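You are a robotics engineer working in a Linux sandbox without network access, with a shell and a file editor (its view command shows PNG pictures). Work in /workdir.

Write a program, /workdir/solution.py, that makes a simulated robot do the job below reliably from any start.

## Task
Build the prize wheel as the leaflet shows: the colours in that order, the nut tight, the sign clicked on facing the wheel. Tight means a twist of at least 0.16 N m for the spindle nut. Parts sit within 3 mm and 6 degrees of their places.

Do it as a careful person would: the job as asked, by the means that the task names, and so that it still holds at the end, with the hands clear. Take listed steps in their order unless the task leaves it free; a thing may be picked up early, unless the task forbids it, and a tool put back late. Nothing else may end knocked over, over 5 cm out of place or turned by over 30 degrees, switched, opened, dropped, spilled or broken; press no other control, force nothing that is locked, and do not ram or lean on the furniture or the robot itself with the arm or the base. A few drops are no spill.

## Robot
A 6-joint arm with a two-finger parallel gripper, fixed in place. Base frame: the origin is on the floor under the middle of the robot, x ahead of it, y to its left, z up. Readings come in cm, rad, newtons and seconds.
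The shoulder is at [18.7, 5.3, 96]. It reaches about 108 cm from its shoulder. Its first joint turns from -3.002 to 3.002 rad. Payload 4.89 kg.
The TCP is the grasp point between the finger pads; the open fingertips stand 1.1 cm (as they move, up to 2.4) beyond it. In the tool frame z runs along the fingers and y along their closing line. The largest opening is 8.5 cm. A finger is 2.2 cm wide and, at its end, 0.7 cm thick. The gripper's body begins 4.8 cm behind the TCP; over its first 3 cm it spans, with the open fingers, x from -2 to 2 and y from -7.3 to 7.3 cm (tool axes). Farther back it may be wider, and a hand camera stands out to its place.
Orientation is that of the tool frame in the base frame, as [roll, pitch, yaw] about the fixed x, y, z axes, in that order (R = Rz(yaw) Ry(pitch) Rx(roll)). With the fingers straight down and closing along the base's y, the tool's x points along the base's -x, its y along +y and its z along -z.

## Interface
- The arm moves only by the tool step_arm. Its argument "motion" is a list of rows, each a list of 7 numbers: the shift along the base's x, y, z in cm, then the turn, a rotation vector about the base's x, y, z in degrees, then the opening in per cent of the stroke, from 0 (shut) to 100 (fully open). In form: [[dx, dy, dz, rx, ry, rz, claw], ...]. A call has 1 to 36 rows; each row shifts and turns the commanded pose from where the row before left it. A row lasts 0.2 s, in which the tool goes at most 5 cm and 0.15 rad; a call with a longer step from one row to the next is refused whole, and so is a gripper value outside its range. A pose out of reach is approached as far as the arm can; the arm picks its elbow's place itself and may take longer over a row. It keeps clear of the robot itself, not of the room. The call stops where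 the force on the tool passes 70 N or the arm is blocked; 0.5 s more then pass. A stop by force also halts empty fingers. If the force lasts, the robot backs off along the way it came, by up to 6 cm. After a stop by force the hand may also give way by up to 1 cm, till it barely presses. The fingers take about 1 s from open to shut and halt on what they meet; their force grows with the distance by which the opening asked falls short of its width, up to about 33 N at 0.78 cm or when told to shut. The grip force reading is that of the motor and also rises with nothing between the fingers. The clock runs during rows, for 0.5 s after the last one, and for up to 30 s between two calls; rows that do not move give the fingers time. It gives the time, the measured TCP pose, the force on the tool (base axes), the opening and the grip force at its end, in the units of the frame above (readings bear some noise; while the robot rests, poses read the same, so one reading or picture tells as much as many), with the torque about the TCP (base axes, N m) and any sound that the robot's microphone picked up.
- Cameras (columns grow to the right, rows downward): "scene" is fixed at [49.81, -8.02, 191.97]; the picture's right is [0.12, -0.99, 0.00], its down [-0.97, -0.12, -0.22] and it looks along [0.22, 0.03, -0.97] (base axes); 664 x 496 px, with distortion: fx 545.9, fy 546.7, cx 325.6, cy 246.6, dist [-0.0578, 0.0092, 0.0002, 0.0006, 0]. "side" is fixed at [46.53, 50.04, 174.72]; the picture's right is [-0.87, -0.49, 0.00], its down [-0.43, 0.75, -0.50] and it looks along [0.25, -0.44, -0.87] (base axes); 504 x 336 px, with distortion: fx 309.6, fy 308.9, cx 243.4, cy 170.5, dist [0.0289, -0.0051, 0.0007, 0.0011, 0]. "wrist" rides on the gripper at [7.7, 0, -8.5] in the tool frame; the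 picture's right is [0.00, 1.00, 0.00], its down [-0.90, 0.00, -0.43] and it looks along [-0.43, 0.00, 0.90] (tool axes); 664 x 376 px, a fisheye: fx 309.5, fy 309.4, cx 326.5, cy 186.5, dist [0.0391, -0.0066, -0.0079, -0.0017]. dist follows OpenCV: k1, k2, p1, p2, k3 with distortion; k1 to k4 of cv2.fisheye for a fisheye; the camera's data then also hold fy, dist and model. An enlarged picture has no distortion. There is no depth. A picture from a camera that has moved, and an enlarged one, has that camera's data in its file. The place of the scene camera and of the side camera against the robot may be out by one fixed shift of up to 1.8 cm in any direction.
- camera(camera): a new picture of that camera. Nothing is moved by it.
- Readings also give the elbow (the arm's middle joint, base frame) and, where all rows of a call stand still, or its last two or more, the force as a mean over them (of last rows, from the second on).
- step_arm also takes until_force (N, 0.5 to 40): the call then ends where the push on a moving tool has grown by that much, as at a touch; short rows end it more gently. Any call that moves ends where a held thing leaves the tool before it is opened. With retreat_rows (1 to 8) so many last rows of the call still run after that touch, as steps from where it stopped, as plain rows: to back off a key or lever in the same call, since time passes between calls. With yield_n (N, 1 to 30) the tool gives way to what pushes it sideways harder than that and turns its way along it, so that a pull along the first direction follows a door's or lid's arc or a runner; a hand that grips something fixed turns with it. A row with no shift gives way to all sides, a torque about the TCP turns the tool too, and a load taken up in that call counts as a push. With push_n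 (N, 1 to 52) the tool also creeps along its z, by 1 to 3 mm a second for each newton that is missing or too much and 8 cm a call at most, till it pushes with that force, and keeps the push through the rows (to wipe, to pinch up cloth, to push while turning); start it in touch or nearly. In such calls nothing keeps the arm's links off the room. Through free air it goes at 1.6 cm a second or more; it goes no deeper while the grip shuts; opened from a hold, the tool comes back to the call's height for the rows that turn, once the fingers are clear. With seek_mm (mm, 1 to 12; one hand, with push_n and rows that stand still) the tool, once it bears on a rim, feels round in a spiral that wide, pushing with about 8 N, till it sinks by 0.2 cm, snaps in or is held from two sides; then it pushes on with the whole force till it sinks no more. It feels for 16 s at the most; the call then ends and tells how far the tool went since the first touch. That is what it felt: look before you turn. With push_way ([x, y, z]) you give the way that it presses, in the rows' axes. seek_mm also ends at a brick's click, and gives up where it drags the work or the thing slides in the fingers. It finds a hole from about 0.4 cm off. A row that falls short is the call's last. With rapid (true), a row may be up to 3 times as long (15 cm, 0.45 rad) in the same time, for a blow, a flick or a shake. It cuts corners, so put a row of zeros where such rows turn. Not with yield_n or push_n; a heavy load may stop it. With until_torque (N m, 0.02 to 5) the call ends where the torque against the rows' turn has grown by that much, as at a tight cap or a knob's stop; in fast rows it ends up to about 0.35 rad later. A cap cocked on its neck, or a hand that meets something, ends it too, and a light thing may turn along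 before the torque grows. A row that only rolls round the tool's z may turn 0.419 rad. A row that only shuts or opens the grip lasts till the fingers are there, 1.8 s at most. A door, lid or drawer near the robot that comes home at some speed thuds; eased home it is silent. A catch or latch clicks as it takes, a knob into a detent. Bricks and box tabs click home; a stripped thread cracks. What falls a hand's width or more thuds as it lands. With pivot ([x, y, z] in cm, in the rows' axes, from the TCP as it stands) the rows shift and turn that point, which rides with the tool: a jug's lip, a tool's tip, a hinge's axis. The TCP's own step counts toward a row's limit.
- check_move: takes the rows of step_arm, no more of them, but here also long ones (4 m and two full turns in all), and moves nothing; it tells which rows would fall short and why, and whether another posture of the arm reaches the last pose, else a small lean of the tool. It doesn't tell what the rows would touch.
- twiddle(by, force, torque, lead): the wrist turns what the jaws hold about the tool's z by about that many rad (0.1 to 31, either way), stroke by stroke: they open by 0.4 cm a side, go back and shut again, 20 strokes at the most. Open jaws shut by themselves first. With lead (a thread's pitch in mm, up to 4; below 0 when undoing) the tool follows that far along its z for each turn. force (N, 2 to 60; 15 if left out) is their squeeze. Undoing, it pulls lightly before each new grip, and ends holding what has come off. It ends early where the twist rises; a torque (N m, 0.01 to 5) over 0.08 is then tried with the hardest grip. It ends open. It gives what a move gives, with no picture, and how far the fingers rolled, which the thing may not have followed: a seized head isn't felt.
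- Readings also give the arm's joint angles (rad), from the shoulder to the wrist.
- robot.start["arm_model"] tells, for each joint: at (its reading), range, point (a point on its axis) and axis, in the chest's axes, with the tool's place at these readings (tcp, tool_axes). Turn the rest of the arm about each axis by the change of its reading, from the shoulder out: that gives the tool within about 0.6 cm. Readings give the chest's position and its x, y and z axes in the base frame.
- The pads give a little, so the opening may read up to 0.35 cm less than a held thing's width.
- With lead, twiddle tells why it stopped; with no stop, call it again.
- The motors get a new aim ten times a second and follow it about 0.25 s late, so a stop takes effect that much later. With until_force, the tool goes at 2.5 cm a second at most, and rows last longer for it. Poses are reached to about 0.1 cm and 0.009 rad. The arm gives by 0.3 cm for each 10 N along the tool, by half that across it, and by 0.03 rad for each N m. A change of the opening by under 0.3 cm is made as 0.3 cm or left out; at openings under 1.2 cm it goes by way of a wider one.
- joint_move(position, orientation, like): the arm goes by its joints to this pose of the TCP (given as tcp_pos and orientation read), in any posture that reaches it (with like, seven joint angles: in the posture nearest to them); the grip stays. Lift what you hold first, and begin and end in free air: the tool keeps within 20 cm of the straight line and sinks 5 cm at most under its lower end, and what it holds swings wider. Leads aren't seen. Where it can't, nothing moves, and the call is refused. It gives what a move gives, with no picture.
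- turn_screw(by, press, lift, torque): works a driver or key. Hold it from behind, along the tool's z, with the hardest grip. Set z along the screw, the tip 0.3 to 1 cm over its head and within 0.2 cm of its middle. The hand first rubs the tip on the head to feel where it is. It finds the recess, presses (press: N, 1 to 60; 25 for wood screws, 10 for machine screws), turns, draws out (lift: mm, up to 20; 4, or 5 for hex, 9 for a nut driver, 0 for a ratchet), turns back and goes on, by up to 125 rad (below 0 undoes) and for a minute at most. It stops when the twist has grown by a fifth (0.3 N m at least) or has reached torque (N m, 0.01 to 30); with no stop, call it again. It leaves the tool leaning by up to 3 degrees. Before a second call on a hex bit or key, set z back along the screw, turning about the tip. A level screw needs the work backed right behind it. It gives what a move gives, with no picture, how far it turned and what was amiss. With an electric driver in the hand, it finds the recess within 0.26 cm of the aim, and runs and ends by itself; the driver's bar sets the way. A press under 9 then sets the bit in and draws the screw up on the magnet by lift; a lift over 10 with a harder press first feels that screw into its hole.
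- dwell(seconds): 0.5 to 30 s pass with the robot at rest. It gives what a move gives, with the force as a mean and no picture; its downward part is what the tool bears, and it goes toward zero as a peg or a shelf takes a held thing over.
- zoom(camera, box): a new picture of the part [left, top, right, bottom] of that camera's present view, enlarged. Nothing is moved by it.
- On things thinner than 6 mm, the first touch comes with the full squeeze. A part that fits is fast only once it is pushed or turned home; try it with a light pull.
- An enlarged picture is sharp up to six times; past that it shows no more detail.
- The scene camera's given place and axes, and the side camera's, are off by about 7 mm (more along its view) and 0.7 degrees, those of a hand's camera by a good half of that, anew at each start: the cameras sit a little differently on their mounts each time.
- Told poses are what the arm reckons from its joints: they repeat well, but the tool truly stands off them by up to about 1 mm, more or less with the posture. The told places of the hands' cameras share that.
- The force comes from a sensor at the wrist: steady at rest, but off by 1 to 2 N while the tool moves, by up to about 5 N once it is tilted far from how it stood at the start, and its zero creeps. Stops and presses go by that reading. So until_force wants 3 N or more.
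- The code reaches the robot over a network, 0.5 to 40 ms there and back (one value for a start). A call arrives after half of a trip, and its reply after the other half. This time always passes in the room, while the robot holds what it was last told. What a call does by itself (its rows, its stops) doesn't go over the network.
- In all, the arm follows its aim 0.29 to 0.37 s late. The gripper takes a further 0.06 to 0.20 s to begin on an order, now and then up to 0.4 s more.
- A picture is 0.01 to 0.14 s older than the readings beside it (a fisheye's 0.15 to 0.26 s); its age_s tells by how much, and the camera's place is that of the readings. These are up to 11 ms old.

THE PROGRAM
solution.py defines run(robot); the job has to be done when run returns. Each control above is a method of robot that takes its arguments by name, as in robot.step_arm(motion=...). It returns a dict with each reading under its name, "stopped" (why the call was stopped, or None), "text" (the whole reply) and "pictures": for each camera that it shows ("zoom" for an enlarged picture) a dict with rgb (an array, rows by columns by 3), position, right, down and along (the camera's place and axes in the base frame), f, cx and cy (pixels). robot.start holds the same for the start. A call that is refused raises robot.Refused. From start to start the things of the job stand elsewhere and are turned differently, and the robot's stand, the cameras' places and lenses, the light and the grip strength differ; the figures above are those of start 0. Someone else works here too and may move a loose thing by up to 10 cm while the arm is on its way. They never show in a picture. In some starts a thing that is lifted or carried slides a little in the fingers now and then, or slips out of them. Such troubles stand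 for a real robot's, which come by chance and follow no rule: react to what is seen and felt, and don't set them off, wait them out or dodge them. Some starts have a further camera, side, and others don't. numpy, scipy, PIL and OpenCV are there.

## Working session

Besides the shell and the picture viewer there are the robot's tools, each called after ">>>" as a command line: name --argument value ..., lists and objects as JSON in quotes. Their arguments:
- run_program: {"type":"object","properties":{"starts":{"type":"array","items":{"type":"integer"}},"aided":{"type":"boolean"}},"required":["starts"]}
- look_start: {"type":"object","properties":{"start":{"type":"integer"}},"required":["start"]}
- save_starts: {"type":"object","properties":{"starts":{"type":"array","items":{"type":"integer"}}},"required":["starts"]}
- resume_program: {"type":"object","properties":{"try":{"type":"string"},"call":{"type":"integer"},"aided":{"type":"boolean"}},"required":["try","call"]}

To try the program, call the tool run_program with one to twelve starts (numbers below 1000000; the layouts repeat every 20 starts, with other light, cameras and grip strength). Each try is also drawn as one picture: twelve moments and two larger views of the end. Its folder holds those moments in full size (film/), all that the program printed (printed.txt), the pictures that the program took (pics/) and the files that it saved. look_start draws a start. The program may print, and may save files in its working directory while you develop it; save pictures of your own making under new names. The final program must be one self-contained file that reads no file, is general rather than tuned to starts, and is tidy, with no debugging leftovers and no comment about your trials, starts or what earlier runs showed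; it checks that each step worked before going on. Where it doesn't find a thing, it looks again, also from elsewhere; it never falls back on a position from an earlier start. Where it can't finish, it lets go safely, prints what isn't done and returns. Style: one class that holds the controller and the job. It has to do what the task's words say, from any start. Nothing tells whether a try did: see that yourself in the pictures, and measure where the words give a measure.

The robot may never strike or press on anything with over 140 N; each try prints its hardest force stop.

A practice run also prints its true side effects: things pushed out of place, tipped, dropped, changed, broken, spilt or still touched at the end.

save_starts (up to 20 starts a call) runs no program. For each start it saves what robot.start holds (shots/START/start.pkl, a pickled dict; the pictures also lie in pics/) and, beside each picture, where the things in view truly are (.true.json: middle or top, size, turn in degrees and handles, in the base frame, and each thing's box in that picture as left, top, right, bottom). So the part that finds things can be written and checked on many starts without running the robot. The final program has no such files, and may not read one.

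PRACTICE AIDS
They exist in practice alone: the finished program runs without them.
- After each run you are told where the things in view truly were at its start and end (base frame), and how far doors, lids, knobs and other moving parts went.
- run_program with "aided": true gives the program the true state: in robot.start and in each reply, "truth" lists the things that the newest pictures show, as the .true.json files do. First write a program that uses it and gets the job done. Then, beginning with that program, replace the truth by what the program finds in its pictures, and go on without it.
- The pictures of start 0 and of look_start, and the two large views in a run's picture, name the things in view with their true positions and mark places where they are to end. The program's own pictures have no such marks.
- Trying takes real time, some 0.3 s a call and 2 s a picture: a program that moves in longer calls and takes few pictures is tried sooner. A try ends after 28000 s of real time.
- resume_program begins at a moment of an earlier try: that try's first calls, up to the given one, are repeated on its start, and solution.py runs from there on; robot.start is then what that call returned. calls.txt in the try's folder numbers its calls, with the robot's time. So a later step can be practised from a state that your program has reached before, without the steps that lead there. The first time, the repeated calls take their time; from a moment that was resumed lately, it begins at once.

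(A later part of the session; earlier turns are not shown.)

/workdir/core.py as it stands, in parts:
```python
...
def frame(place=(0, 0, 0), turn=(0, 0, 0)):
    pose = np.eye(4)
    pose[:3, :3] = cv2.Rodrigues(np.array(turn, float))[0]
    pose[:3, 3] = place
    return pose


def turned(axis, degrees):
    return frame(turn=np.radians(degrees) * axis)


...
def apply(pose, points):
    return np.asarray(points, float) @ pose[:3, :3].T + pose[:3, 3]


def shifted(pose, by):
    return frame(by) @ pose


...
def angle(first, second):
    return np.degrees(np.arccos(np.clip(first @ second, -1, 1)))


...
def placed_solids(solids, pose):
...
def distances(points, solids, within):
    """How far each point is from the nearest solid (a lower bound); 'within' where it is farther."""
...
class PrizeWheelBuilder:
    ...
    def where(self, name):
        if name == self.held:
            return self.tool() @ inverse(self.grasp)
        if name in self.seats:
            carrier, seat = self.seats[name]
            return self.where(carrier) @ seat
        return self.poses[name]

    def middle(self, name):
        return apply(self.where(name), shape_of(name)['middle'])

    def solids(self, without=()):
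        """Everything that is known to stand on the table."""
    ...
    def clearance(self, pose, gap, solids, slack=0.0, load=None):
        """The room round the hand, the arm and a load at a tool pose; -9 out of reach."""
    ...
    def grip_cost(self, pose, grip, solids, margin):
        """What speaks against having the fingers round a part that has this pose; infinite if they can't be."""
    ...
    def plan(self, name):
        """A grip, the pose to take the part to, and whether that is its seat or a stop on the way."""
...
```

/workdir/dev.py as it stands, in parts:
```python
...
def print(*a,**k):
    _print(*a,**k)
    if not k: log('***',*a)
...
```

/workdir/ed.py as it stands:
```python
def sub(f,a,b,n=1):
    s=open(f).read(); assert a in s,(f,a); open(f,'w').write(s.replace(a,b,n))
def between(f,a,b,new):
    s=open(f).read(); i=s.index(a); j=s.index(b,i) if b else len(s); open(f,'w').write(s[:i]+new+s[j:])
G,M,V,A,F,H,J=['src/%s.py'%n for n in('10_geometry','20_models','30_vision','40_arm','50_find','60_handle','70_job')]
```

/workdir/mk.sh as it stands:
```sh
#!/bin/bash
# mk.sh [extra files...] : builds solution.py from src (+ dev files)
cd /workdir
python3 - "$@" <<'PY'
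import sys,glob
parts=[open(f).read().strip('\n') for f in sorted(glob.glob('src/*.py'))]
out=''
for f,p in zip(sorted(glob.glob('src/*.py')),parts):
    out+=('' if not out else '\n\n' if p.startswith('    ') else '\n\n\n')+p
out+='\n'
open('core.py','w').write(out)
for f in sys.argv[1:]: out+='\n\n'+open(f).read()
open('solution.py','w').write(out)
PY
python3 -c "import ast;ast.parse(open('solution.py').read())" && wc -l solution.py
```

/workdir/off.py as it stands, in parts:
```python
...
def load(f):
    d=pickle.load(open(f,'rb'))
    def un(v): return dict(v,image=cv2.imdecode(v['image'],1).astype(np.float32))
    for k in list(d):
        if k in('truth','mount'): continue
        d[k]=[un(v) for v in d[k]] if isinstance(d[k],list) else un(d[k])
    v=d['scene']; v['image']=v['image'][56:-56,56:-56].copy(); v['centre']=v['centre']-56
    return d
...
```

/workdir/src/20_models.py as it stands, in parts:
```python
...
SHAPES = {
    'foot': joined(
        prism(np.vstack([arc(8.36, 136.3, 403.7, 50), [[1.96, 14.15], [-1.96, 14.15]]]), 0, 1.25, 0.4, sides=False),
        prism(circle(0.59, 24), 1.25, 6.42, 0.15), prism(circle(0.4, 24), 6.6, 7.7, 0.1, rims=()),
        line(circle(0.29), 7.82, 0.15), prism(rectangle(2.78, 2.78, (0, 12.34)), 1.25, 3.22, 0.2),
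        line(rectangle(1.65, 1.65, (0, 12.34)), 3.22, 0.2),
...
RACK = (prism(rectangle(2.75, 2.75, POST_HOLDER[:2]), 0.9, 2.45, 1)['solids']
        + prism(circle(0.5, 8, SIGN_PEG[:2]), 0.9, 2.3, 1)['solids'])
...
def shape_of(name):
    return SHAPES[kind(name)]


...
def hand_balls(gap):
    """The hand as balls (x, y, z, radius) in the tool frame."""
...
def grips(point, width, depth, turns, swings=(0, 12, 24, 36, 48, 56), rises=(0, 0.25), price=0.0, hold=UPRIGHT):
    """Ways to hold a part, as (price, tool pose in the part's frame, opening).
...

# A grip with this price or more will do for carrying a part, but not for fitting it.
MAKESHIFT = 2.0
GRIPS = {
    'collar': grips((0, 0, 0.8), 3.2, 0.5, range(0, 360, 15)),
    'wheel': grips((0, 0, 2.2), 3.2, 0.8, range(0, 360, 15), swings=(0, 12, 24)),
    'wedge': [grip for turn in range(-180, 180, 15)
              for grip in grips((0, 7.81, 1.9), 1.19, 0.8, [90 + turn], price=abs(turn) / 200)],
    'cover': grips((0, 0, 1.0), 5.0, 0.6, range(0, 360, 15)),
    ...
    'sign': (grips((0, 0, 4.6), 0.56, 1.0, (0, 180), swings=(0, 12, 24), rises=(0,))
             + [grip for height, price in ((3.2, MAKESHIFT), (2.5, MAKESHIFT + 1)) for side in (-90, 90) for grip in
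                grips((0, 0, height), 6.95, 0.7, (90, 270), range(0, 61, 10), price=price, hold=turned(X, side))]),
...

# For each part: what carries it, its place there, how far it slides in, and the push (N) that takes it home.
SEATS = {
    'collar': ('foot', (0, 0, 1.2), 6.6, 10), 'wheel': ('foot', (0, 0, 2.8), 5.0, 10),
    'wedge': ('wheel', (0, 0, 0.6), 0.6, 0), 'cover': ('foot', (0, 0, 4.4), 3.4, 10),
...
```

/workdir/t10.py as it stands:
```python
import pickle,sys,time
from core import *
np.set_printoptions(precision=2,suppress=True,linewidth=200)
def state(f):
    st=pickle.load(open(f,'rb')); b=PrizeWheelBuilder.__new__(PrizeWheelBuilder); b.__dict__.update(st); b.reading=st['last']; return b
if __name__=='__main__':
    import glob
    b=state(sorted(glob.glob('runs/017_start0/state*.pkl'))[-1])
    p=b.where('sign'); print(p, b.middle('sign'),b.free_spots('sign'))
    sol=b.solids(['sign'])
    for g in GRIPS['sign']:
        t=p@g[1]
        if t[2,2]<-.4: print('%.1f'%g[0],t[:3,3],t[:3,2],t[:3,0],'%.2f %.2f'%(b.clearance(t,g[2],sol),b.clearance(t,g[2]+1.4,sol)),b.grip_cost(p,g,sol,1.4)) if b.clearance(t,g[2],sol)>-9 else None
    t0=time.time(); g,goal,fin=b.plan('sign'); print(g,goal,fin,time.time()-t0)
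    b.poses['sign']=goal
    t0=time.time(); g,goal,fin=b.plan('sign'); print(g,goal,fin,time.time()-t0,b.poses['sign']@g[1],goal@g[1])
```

>>> resume_program --try "021_start13" --call 287 --aided true

```text
start 13: the program ran to its end; ended at 1011 s after 135 calls; force stops 0; side effects: none; picture: runs/022_start13/film.png
truly, at the start (base frame, cm): prize wheel foot middle [72.7, 7.2, 78.9], turned -107.0 degrees; bearing collar middle [56.6, 51.4, 75.8], turned 158.0 degrees; spinning wheel middle [73.3, 34.7, 77.4], turned -90.0 degrees; red prize wedge middle [70.2, -26.2, 77.3], turned -90.0 degrees; white prize wedge middle [80.2, -18.3, 77.3], turned -90.0 degrees; blue prize wedge middle [71.5, -35.0, 77.3], turned -79.0 degrees; yellow prize wedge middle [81.7, -9.7, 76.4], turned -88.0 degrees; green prize wedge middle [63.8, -47.3, 76.4], turned -27.0 degrees; pink prize wedge middle [83.5, -29.1, 77.3], turned 103.0 degrees; black prize wedge middle [70.2, -18.3, 77.3], turned -90.0 degrees; orange prize wedge middle [57.0, -11.5, 76.8], turned 125.0 degrees; hub cover middle [55.1, 15.2, 76.0], turned 4.0 degrees; pointer post middle [62.0, 26.4, 80.2], turned -90.0 degrees; pointer arrow middle [55.4, -31.3, 76.5], turned -57.0 degrees; spindle nut middle [53.9, 34.3, 76.3], turned -96.0 degrees; prize wheel sign middle [90.0, 43.2, 76.0], turned -3.0 degrees
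truly, at the end (base frame, cm): prize wheel foot middle [72.7, 7.2, 78.9], turned -107.0 degrees; bearing collar middle [70.0, 8.1, 77.0], turned 90.0 degrees; spinning wheel middle [70.0, 8.0, 79.3], turned -107.0 degrees; red prize wedge middle [75.4, 6.3, 79.8], turned -107.0 degrees; white prize wedge middle [72.6, 3.0, 79.8], turned -152.0 degrees; blue prize wedge middle [68.3, 2.6, 79.8], turned 163.0 degrees; yellow prize wedge middle [65.0, 5.4, 79.8], turned 118.0 degrees; green prize wedge middle [64.6, 9.7, 79.8], turned 73.0 degrees; pink prize wedge middle [67.3, 13.1, 79.8], turned 28.0 degrees; black prize wedge middle [71.7, 13.4, 79.8], turned -17.0 degrees; orange prize wedge middle [75.0, 10.7, 79.8], turned -62.0 degrees; hub cover middle [70.0, 8.1, 80.4], turned 7.0 degrees; pointer post middle [81.8, 4.5, 80.5], turned -107.0 degrees; pointer arrow middle [79.9, 5.0, 82.7], turned -107.0 degrees; spindle nut middle [70.0, 8.1, 82.4], turned -166.0 degrees; prize wheel sign middle [90.0, 43.2, 76.0], turned -3.0 degrees
Setback: there is no way to grip the sign.
Setback: there is no way to grip the sign.
Setback: there is no way to grip the sign.
Setback: there is no way to grip the sign.
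Setback: there is no way to grip the sign.
Setback: there is no way to grip the sign.
Setback: there is no way to grip the sign.
Setback: there is no way to grip the sign.
Setback: there is no way to grip the sign.
Setback: there is no way to grip the sign.
Not done: not fitted: sign.
```

```bash
cd /workdir && ./lv.py runs/022_start13; head -22 runs/022_start13/log.txt | cut -c1-170
```

```text
===== runs/022_start13
 plan nut False price 3.92 width 2.71 tool tilt 42 -> 48 2.8s [58.75 40.57 75.82]
 seat post [0.77 0.82] before [ 0.02 -0. 1.81] after [0.03 0.03 0.37]
*** Setback: there is no way to grip the sign.
*** Setback: there is no way to grip the sign.
*** Setback: there is no way to grip the sign.
*** Setback: there is no way to grip the sign.
*** Setback: there is no way to grip the sign.
*** Setback: there is no way to grip the sign.
*** Setback: there is no way to grip the sign.
*** Setback: there is no way to grip the sign.
*** Setback: there is no way to grip the sign.
*** Setback: there is no way to grip the sign.
*** Not done: not fitted: sign.
steps {'nut': [287, 303, 324], 'sign': [370, 375, 380, 385, 390, 395, 400, 405, 410, 415]}
#287 step nut t=557
  #291 located nut 0.89 [53.9 34.3 76.2] err [-0.02 -0.04 -0.07] tilt 89.8/90 
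  plan nut False price 3.92 width 2.71 tool tilt 42 -> 48  2.8s [58.75 40.57 75.82]
  #299 load nut [0.46 0.95] moved [ 0.14 -0.03 -0.02] [ 0.4 -0.3  7. ] err [ 0.04 -0.07  0.04] tilt 0.6/2
   #301 step until_force=3 p [60.16 40.77 78.64] f [0.4 0.4 2.3] gap 2.61 | stopped in row 7: force
#303 step nut t=591
  #307 located nut 0.97 [58.8 40.6 76.6] err [-0.05 -0.04 -0.03] tilt 0.4/0 
  #315 load nut [0.63 0.98] moved [ 0.07  0.01 -0.01] [0.1 0.8 4.8] err [-0.05 -0.03 -0.06] tilt 1.0/1
  #316 track foot True [0.81] moved [-0. -0. -0.] [ 0.  -0.  -0.7] err [ 0.06 -0.02 -0.12] tilt 0.0/0
   #318 step until_force=5 p [69.86  8.1  85.02] f [ 0.7 -0.1  0.6] gap 2.61 | stopped in row 7: force
  #318 pushed nut True short -0.00
   #319 twid by=15 force=15 torque=0.3 lead=1.25 p [69.91  8.04 84.68] f [ 0.   0.2 -0.4] gap 3.94 | fingers rolled: 14.992 strokes: 6
   #320 twid by=15 force=15 torque=0.3 lead=1.25 p [70.02  8.13 84.48] f [ 0.3  0.3 -0.3] gap 3.94 | fingers rolled: 14.992 strokes: 6
   #321 twid by=15 force=15 torque=0.3 lead=1.25 p [70.    8.03 84.46] f [-0.3  0.3 -0.8] gap 3.94 | fingers rolled: 7.557 strokes: 5 stopped: the twist at the wrist rose
   #322 twid by=15 force=15 torque=0.3 lead=1.25 p [70.01  8.03 84.48] f [ 0.3  0.3 -0.3] gap 3.94 | fingers rolled: 0.0 strokes: 2 stopped: the twist at the wrist rose t
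#324 step nut t=792
  #328 located nut 0.96 [70.   8.  82.3] err [-0.05 -0.07 -0.07] tilt 0.4/0 aside 0.04 above 0.06 turn 0.4
  seat nut [0.96 0.97] before [0.04 0.06 0.41] after [0.03 0.04 0.28]
#328 step post t=797
  #332 located post 0.79 [62.  26.4 80. ] err [ 0.03 -0.03 -0.18] tilt 1.0/0 
  #340 load post [0.57 0.92] moved [ 0.12  0.02 -0.01] [ 0.1 -0.3  0.4] err [ 0.08 -0.08 -0.2 ] tilt 0.7/1
  #341 track foot True [0.76] moved [ 0.02  0.04 -0.  ] [ 0.   0.  -0.1] err [ 0.08  0.02 -0.12] tilt 0.0/0
```

```bash
cd /workdir && grep "located sign" runs/022_start13/log.txt | head -2; cat > t12.py <<'E'
from t10 import *
b=state('runs/022_start13/state375.pkl'); p=b.where('sign'); print(p,b.middle('wheel board'),b.middle('leaflet')); sol=b.solids(['sign'])
for g in GRIPS['sign']:
    t=p@g[1]
    if t[2,2]<-.4 and g[0]%0.4<0.01 or g[0]%.4>.39 and t[2,2]<-.4: print('%.1f'%g[0],t[:3,3],t[:3,2],t[:3,0],'%.2f %.2f'%(b.clearance(t,g[2],sol),b.clearance(t,g[2]+1.4,sol)),b.grip_cost(p,g,sol,1.4))
E
python3 t12.py | head -40
```

```text
  #374 located sign 0.92 [90.  43.1 75.9] err [-0.04 -0.09 -0.09] tilt 102.4/103 
  #379 located sign 0.94 [89.9 43.1 75.9] err [-0.05 -0.09 -0.1 ] tilt 102.5/103 
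[[ 1.   -0.01 -0.06 90.13]
 [-0.06 -0.22 -0.97 46.02]
 [-0.01  0.98 -0.22 76.55]
 [ 0.    0.    0.    1.  ]] [70.55 36.12 75.38] [98.18  2.13 88.53]
2.0 [89.94 42.7  76.79] [ 0.01  0.22 -0.98] [-0.06 -0.97 -0.22] -0.02 -0.42 inf
3.2 [89.9  41.95 76.96] [ 0.03  0.67 -0.74] [-0.05 -0.74 -0.67] -0.02 -0.42 inf
3.6 [89.99 43.47 77.29] [-0.03 -0.46 -0.89] [-0.05 -0.89  0.46] -9.00 -9.00 inf
2.4 [89.96 42.93 77.01] [-0.    0.04 -1.  ] [-0.06 -1.   -0.04] -9.00 -9.00 inf
2.8 [89.91 42.15 76.95] [ 0.02  0.54 -0.84] [-0.05 -0.84 -0.54] 0.01 -0.44 inf
4.0 [89.88 41.66 76.82] [ 0.05  0.89 -0.46] [-0.03 -0.46 -0.89] -4.82 -4.82 inf
4.0 [90.   43.63 77.26] [-0.04 -0.61 -0.79] [-0.04 -0.79  0.61] -9.00 -9.00 inf
2.8 [89.97 43.13 77.17] [-0.01 -0.13 -0.99] [-0.06 -0.99  0.13] -9.00 -9.00 inf
2.4 [89.93 42.4  76.89] [ 0.02  0.38 -0.92] [-0.06 -0.92 -0.38] -0.01 -0.44 inf
3.6 [89.89 41.79 76.92] [ 0.04  0.79 -0.61] [-0.04 -0.61 -0.79] -1.42 -1.42 inf
4.4 [90.01 43.8  77.16] [-0.05 -0.74 -0.67] [-0.03 -0.67  0.74] -9.00 -9.00 inf
3.2 [89.98 43.31 77.26] [-0.02 -0.3  -0.95] [-0.05 -0.95  0.3 ] -9.00 -9.00 inf
2.0 [89.94 42.7  76.79] [ 0.01  0.22 -0.98] [0.06 0.97 0.22] -0.02 -0.42 inf
3.2 [89.98 43.31 77.26] [-0.02 -0.3  -0.95] [ 0.05  0.95 -0.3 ] -9.00 -9.00 inf
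4.4 [90.01 43.8  77.16] [-0.05 -0.74 -0.67] [ 0.03  0.67 -0.74] -9.00 -9.00 inf
3.6 [89.89 41.79 76.92] [ 0.04  0.79 -0.61] [0.04 0.61 0.79] -0.57 -0.57 inf
2.4 [89.93 42.4  76.89] [ 0.02  0.38 -0.92] [0.06 0.92 0.38] -0.01 -0.44 inf
2.8 [89.97 43.13 77.17] [-0.01 -0.13 -0.99] [ 0.06  0.99 -0.13] -9.00 -9.00 inf
4.0 [90.   43.63 77.26] [-0.04 -0.61 -0.79] [ 0.04  0.79 -0.61] -9.00 -9.00 inf
4.0 [89.88 41.66 76.82] [ 0.05  0.89 -0.46] [0.03 0.46 0.89] -4.82 -4.82 inf
2.8 [89.91 42.15 76.95] [ 0.02  0.54 -0.84] [0.05 0.84 0.54] 0.01 -0.44 inf
2.4 [89.96 42.93 77.01] [-0.    0.04 -1.  ] [0.06 1.   0.04] -9.00 -9.00 inf
3.6 [89.99 43.47 77.29] [-0.03 -0.46 -0.89] [ 0.05  0.89 -0.46] -9.00 -9.00 inf
3.2 [89.9  41.95 76.96] [ 0.03  0.67 -0.74] [0.05 0.74 0.67] 0.04 -0.42 inf
```

```bash
cd /workdir && python3 - <<'E'
from ed import *
sub(M,"""# A grip with this""","""def spares(shape, grip):
    \"\"\"Whether the opened fingers keep off the part.\"\"\"
    balls = hand_balls(grip[2] + 1)
    return (distances(apply(grip[1], balls[:, :3]), shape['solids'], 9) - balls[:, 3]).min() > 0.25


# A grip with this""")
between(M,"             + [grip for height, price in","}\n\n# For each part","""             + [grip for side in (-90, 90) for height, width, depth, price in
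                ((3.2, 6.95, 0.7, 0), (2.5, 6.95, 0.7, 1), (0.6, 2.42, 0.5, 0), (0.2, 2.42, 0, 1))
                for grip in grips((0, 0, height), width, depth, (90, 270), range(0, 61, 10), price=MAKESHIFT + price,
                                  hold=turned(X, side)) if spares(SHAPES['sign'], grip)]),
""")
E
./mk.sh; cat > t13.py <<'E'
from t10 import *
import json,glob
TN={'prize wheel foot':'foot','spinning wheel':'wheel','prize wheel sign':'sign','prize wheel leaflet':'leaflet'}
def tpose(n,t): return frame(t['centre'])@turned(Z,t['yaw'])@turned(X,t['tilt'] if t['tilt']>50 else 0)@frame(-shape_of(n)['middle'])
print(len(GRIPS['sign']))
for s in range(20):
    t={}
    for f in glob.glob(f'shots/{s}/pics/*.true.json'):
        d=json.load(open(f))
        for o in (d if isinstance(d,list) else d.get('things',d)): t[TN.get(o['name'])]=o
    b=state('runs/022_start13/state375.pkl'); b.table=75
    b.shoulder=np.array(pickle.load(open(f'shots/{s}/start.pkl','rb'))['arm_model']['point'][0])+pickle.load(open(f'shots/{s}/start.pkl','rb'))['chest position']
    b.poses['foot']=tpose('foot',t['foot']); b.poses['sign']=tpose('sign',t['sign'])
    b.poses['wheel board']=shifted(tpose('wheel',t['wheel']),-.9*Z)@turned(Z,90)@frame((-2.8,1.45,0)); b.fixtures=placed_solids(RACK,b.poses['wheel board'])
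    b.poses['wedge board']=shifted(b.poses['wheel board'],[0,-58,0])
    b.poses['leaflet']=frame(t['leaflet']['centre'])@turned(Z,t['leaflet']['yaw'])@turned(X,60.75)@frame(-SHAPES['leaflet']['middle']) if 'leaflet' in t else frame((200,0,0))
    out=[]
    for k in range(4):
        t0=time.time()
        try: g,goal,fin=b.plan('sign')
        except RuntimeError: out.append('FAIL'); break
        out.append('w%.1f p%.1f %.0f>%.0f (%.0fs)'%(g[2],g[0],angle(-(b.where('sign')@g[1])[:3,2],Z),angle(-(goal@g[1])[:3,2],Z),time.time()-t0))
        b.poses['sign']=goal
        if fin: break
    print(s,'leaflet' in t,b.shoulder,*out,sep=' | ')
E
python3 t13.py
```

```text
1440 solution.py
378
0 | False | [ 6.    0.   95.98] | w2.4 p3.2 17>17 (10s) | w7.0 p4.1 53>50 (0s) | w0.6 p0.0 0>0 (0s)
1 | False | [ 6.    0.01 96.  ] | w2.4 p2.0 0>13 (13s) | w7.0 p3.7 43>60 (0s) | w0.6 p0.0 0>0 (0s)
2 | False | [ 5.99  0.01 96.01] | w0.6 p0.0 0>0 (0s)
3 | False | [ 5.99  0.   96.  ] | w2.4 p2.4 3>3 (12s) | w7.0 p3.7 43>60 (0s) | w0.6 p0.0 0>0 (0s)
4 | False | [ 5.99  0.01 95.99] | w7.0 p2.8 17>7 (12s) | w7.0 p4.0 63>40 (0s) | w0.6 p0.0 0>0 (0s)
5 | False | [ 6.01 -0.01 96.01] | w7.0 p3.6 53>50 (1s) | w0.6 p0.0 0>0 (0s)
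6 | False | [ 6.    0.01 96.01] | w7.0 p4.7 43>60 (0s) | w0.6 p0.0 0>0 (0s)
7 | False | [ 6.  0. 96.] | w7.0 p4.7 30>60 (0s) | w0.6 p0.0 0>0 (0s)
8 | False | [ 6.    0.01 96.01] | w7.0 p3.7 43>60 (0s) | w0.6 p0.0 0>0 (0s)
9 | False | [ 6.01 -0.01 96.  ] | w2.4 p2.4 8>3 (11s) | w7.0 p4.0 63>40 (0s) | w0.6 p0.0 0>0 (0s)
10 | False | [ 6.    0.03 95.99] | w7.0 p2.4 3>3 (12s) | w7.0 p4.0 63>40 (0s) | w0.6 p0.0 0>0 (0s)
11 | False | [ 6.02  0.02 95.99] | FAIL
12 | False | [ 6.    0.   95.98] | w0.6 p0.0 0>0 (0s)
13 | False | [ 6.  0. 96.] | w2.4 p3.4 23>23 (11s) | w7.0 p3.7 43>60 (0s) | w0.6 p0.0 0>0 (0s)
14 | False | [ 6.    0.01 95.99] | w7.0 p3.2 17>17 (12s) | w7.0 p4.0 63>40 (1s) | w0.6 p0.0 0>0 (0s)
15 | False | [ 6.   -0.02 96.  ] | w7.0 p3.7 43>60 (0s) | w0.6 p0.0 0>0 (0s)
16 | False | [ 6.   -0.01 96.  ] | w7.0 p3.7 43>60 (0s) | w0.6 p0.0 0>0 (0s)
17 | False | [ 6.01  0.   96.  ] | w2.4 p2.4 3>3 (12s) | w7.0 p4.0 63>40 (0s) | w0.6 p0.0 0>0 (0s)
18 | False | [ 5.98  0.   95.98] | w7.0 p3.2 43>60 (1s) | w0.6 p0.0 0>0 (0s)
19 | False | [ 5.99  0.   95.99] | w7.0 p2.8 7>7 (11s) | w7.0 p4.0 63>40 (1s) | w0.6 p0.0 0>0 (0s)
```

```bash
cd /workdir && wc -l src/*.py && cat mk.sh rs.sh && cat t13.py
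```

```text
  189 src/10_geometry.py
  173 src/20_models.py
  260 src/30_vision.py
  262 src/40_arm.py
  189 src/50_find.py
  252 src/60_handle.py
  109 src/70_job.py
 1434 total
#!/bin/bash
# mk.sh [extra files...] : builds solution.py from src (+ dev files)
cd /workdir
python3 - "$@" <<'PY'
import sys,glob
parts=[open(f).read().strip('\n') for f in sorted(glob.glob('src/*.py'))]
out=''
for f,p in zip(sorted(glob.glob('src/*.py')),parts):
    out+=('' if not out else '\n\n' if p.startswith('    ') else '\n\n\n')+p
out+='\n'
open('core.py','w').write(out)
for f in sys.argv[1:]: out+='\n\n'+open(f).read()
open('solution.py','w').write(out)
PY
python3 -c "import ast;ast.parse(open('solution.py').read())" && wc -l solution.py
#!/bin/bash
# rs.sh runs/NNN_startK CALL exp.py
cd /workdir
python3 -c "
import base64,sys
print('STATE=%r;CALL=%d'%(base64.b64encode(open('$1/state%03d.pkl'%int('$2'),'rb').read()),int('$2')))" > /tmp/state.py
./mk.sh /tmp/state.py dev.py $3
from t10 import *
import json,glob
TN={'prize wheel foot':'foot','spinning wheel':'wheel','prize wheel sign':'sign','prize wheel leaflet':'leaflet'}
def tpose(n,t): return frame(t['centre'])@turned(Z,t['yaw'])@turned(X,t['tilt'] if t['tilt']>50 else 0)@frame(-shape_of(n)['middle'])
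print(len(GRIPS['sign']))
for s in range(20):
    t={}
    for f in glob.glob(f'shots/{s}/pics/*.true.json'):
        d=json.load(open(f))
        for o in (d if isinstance(d,list) else d.get('things',d)): t[TN.get(o['name'])]=o
    b=state('runs/022_start13/state375.pkl'); b.table=75
    b.shoulder=np.array(pickle.load(open(f'shots/{s}/start.pkl','rb'))['arm_model']['point'][0])+pickle.load(open(f'shots/{s}/start.pkl','rb'))['chest position']
    b.poses['foot']=tpose('foot',t['foot']); b.poses['sign']=tpose('sign',t['sign'])
    b.poses['wheel board']=shifted(tpose('wheel',t['wheel']),-.9*Z)@turned(Z,90)@frame((-2.8,1.45,0)); b.fixtures=placed_solids(RACK,b.poses['wheel board'])
    b.poses['wedge board']=shifted(b.poses['wheel board'],[0,-58,0])
    b.poses['leaflet']=frame(t['leaflet']['centre'])@turned(Z,t['leaflet']['yaw'])@turned(X,60.75)@frame(-SHAPES['leaflet']['middle']) if 'leaflet' in t else frame((200,0,0))
    out=[]
    for k in range(4):
        t0=time.time()
        try: g,goal,fin=b.plan('sign')
        except RuntimeError: out.append('FAIL'); break
        out.append('w%.1f p%.1f %.0f>%.0f (%.0fs)'%(g[2],g[0],angle(-(b.where('sign')@g[1])[:3,2],Z),angle(-(goal@g[1])[:3,2],Z),time.time()-t0))
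        b.poses['sign']=goal
        if fin: break
    print(s,'leaflet' in t,b.shoulder,*out,sep=' | ')
```

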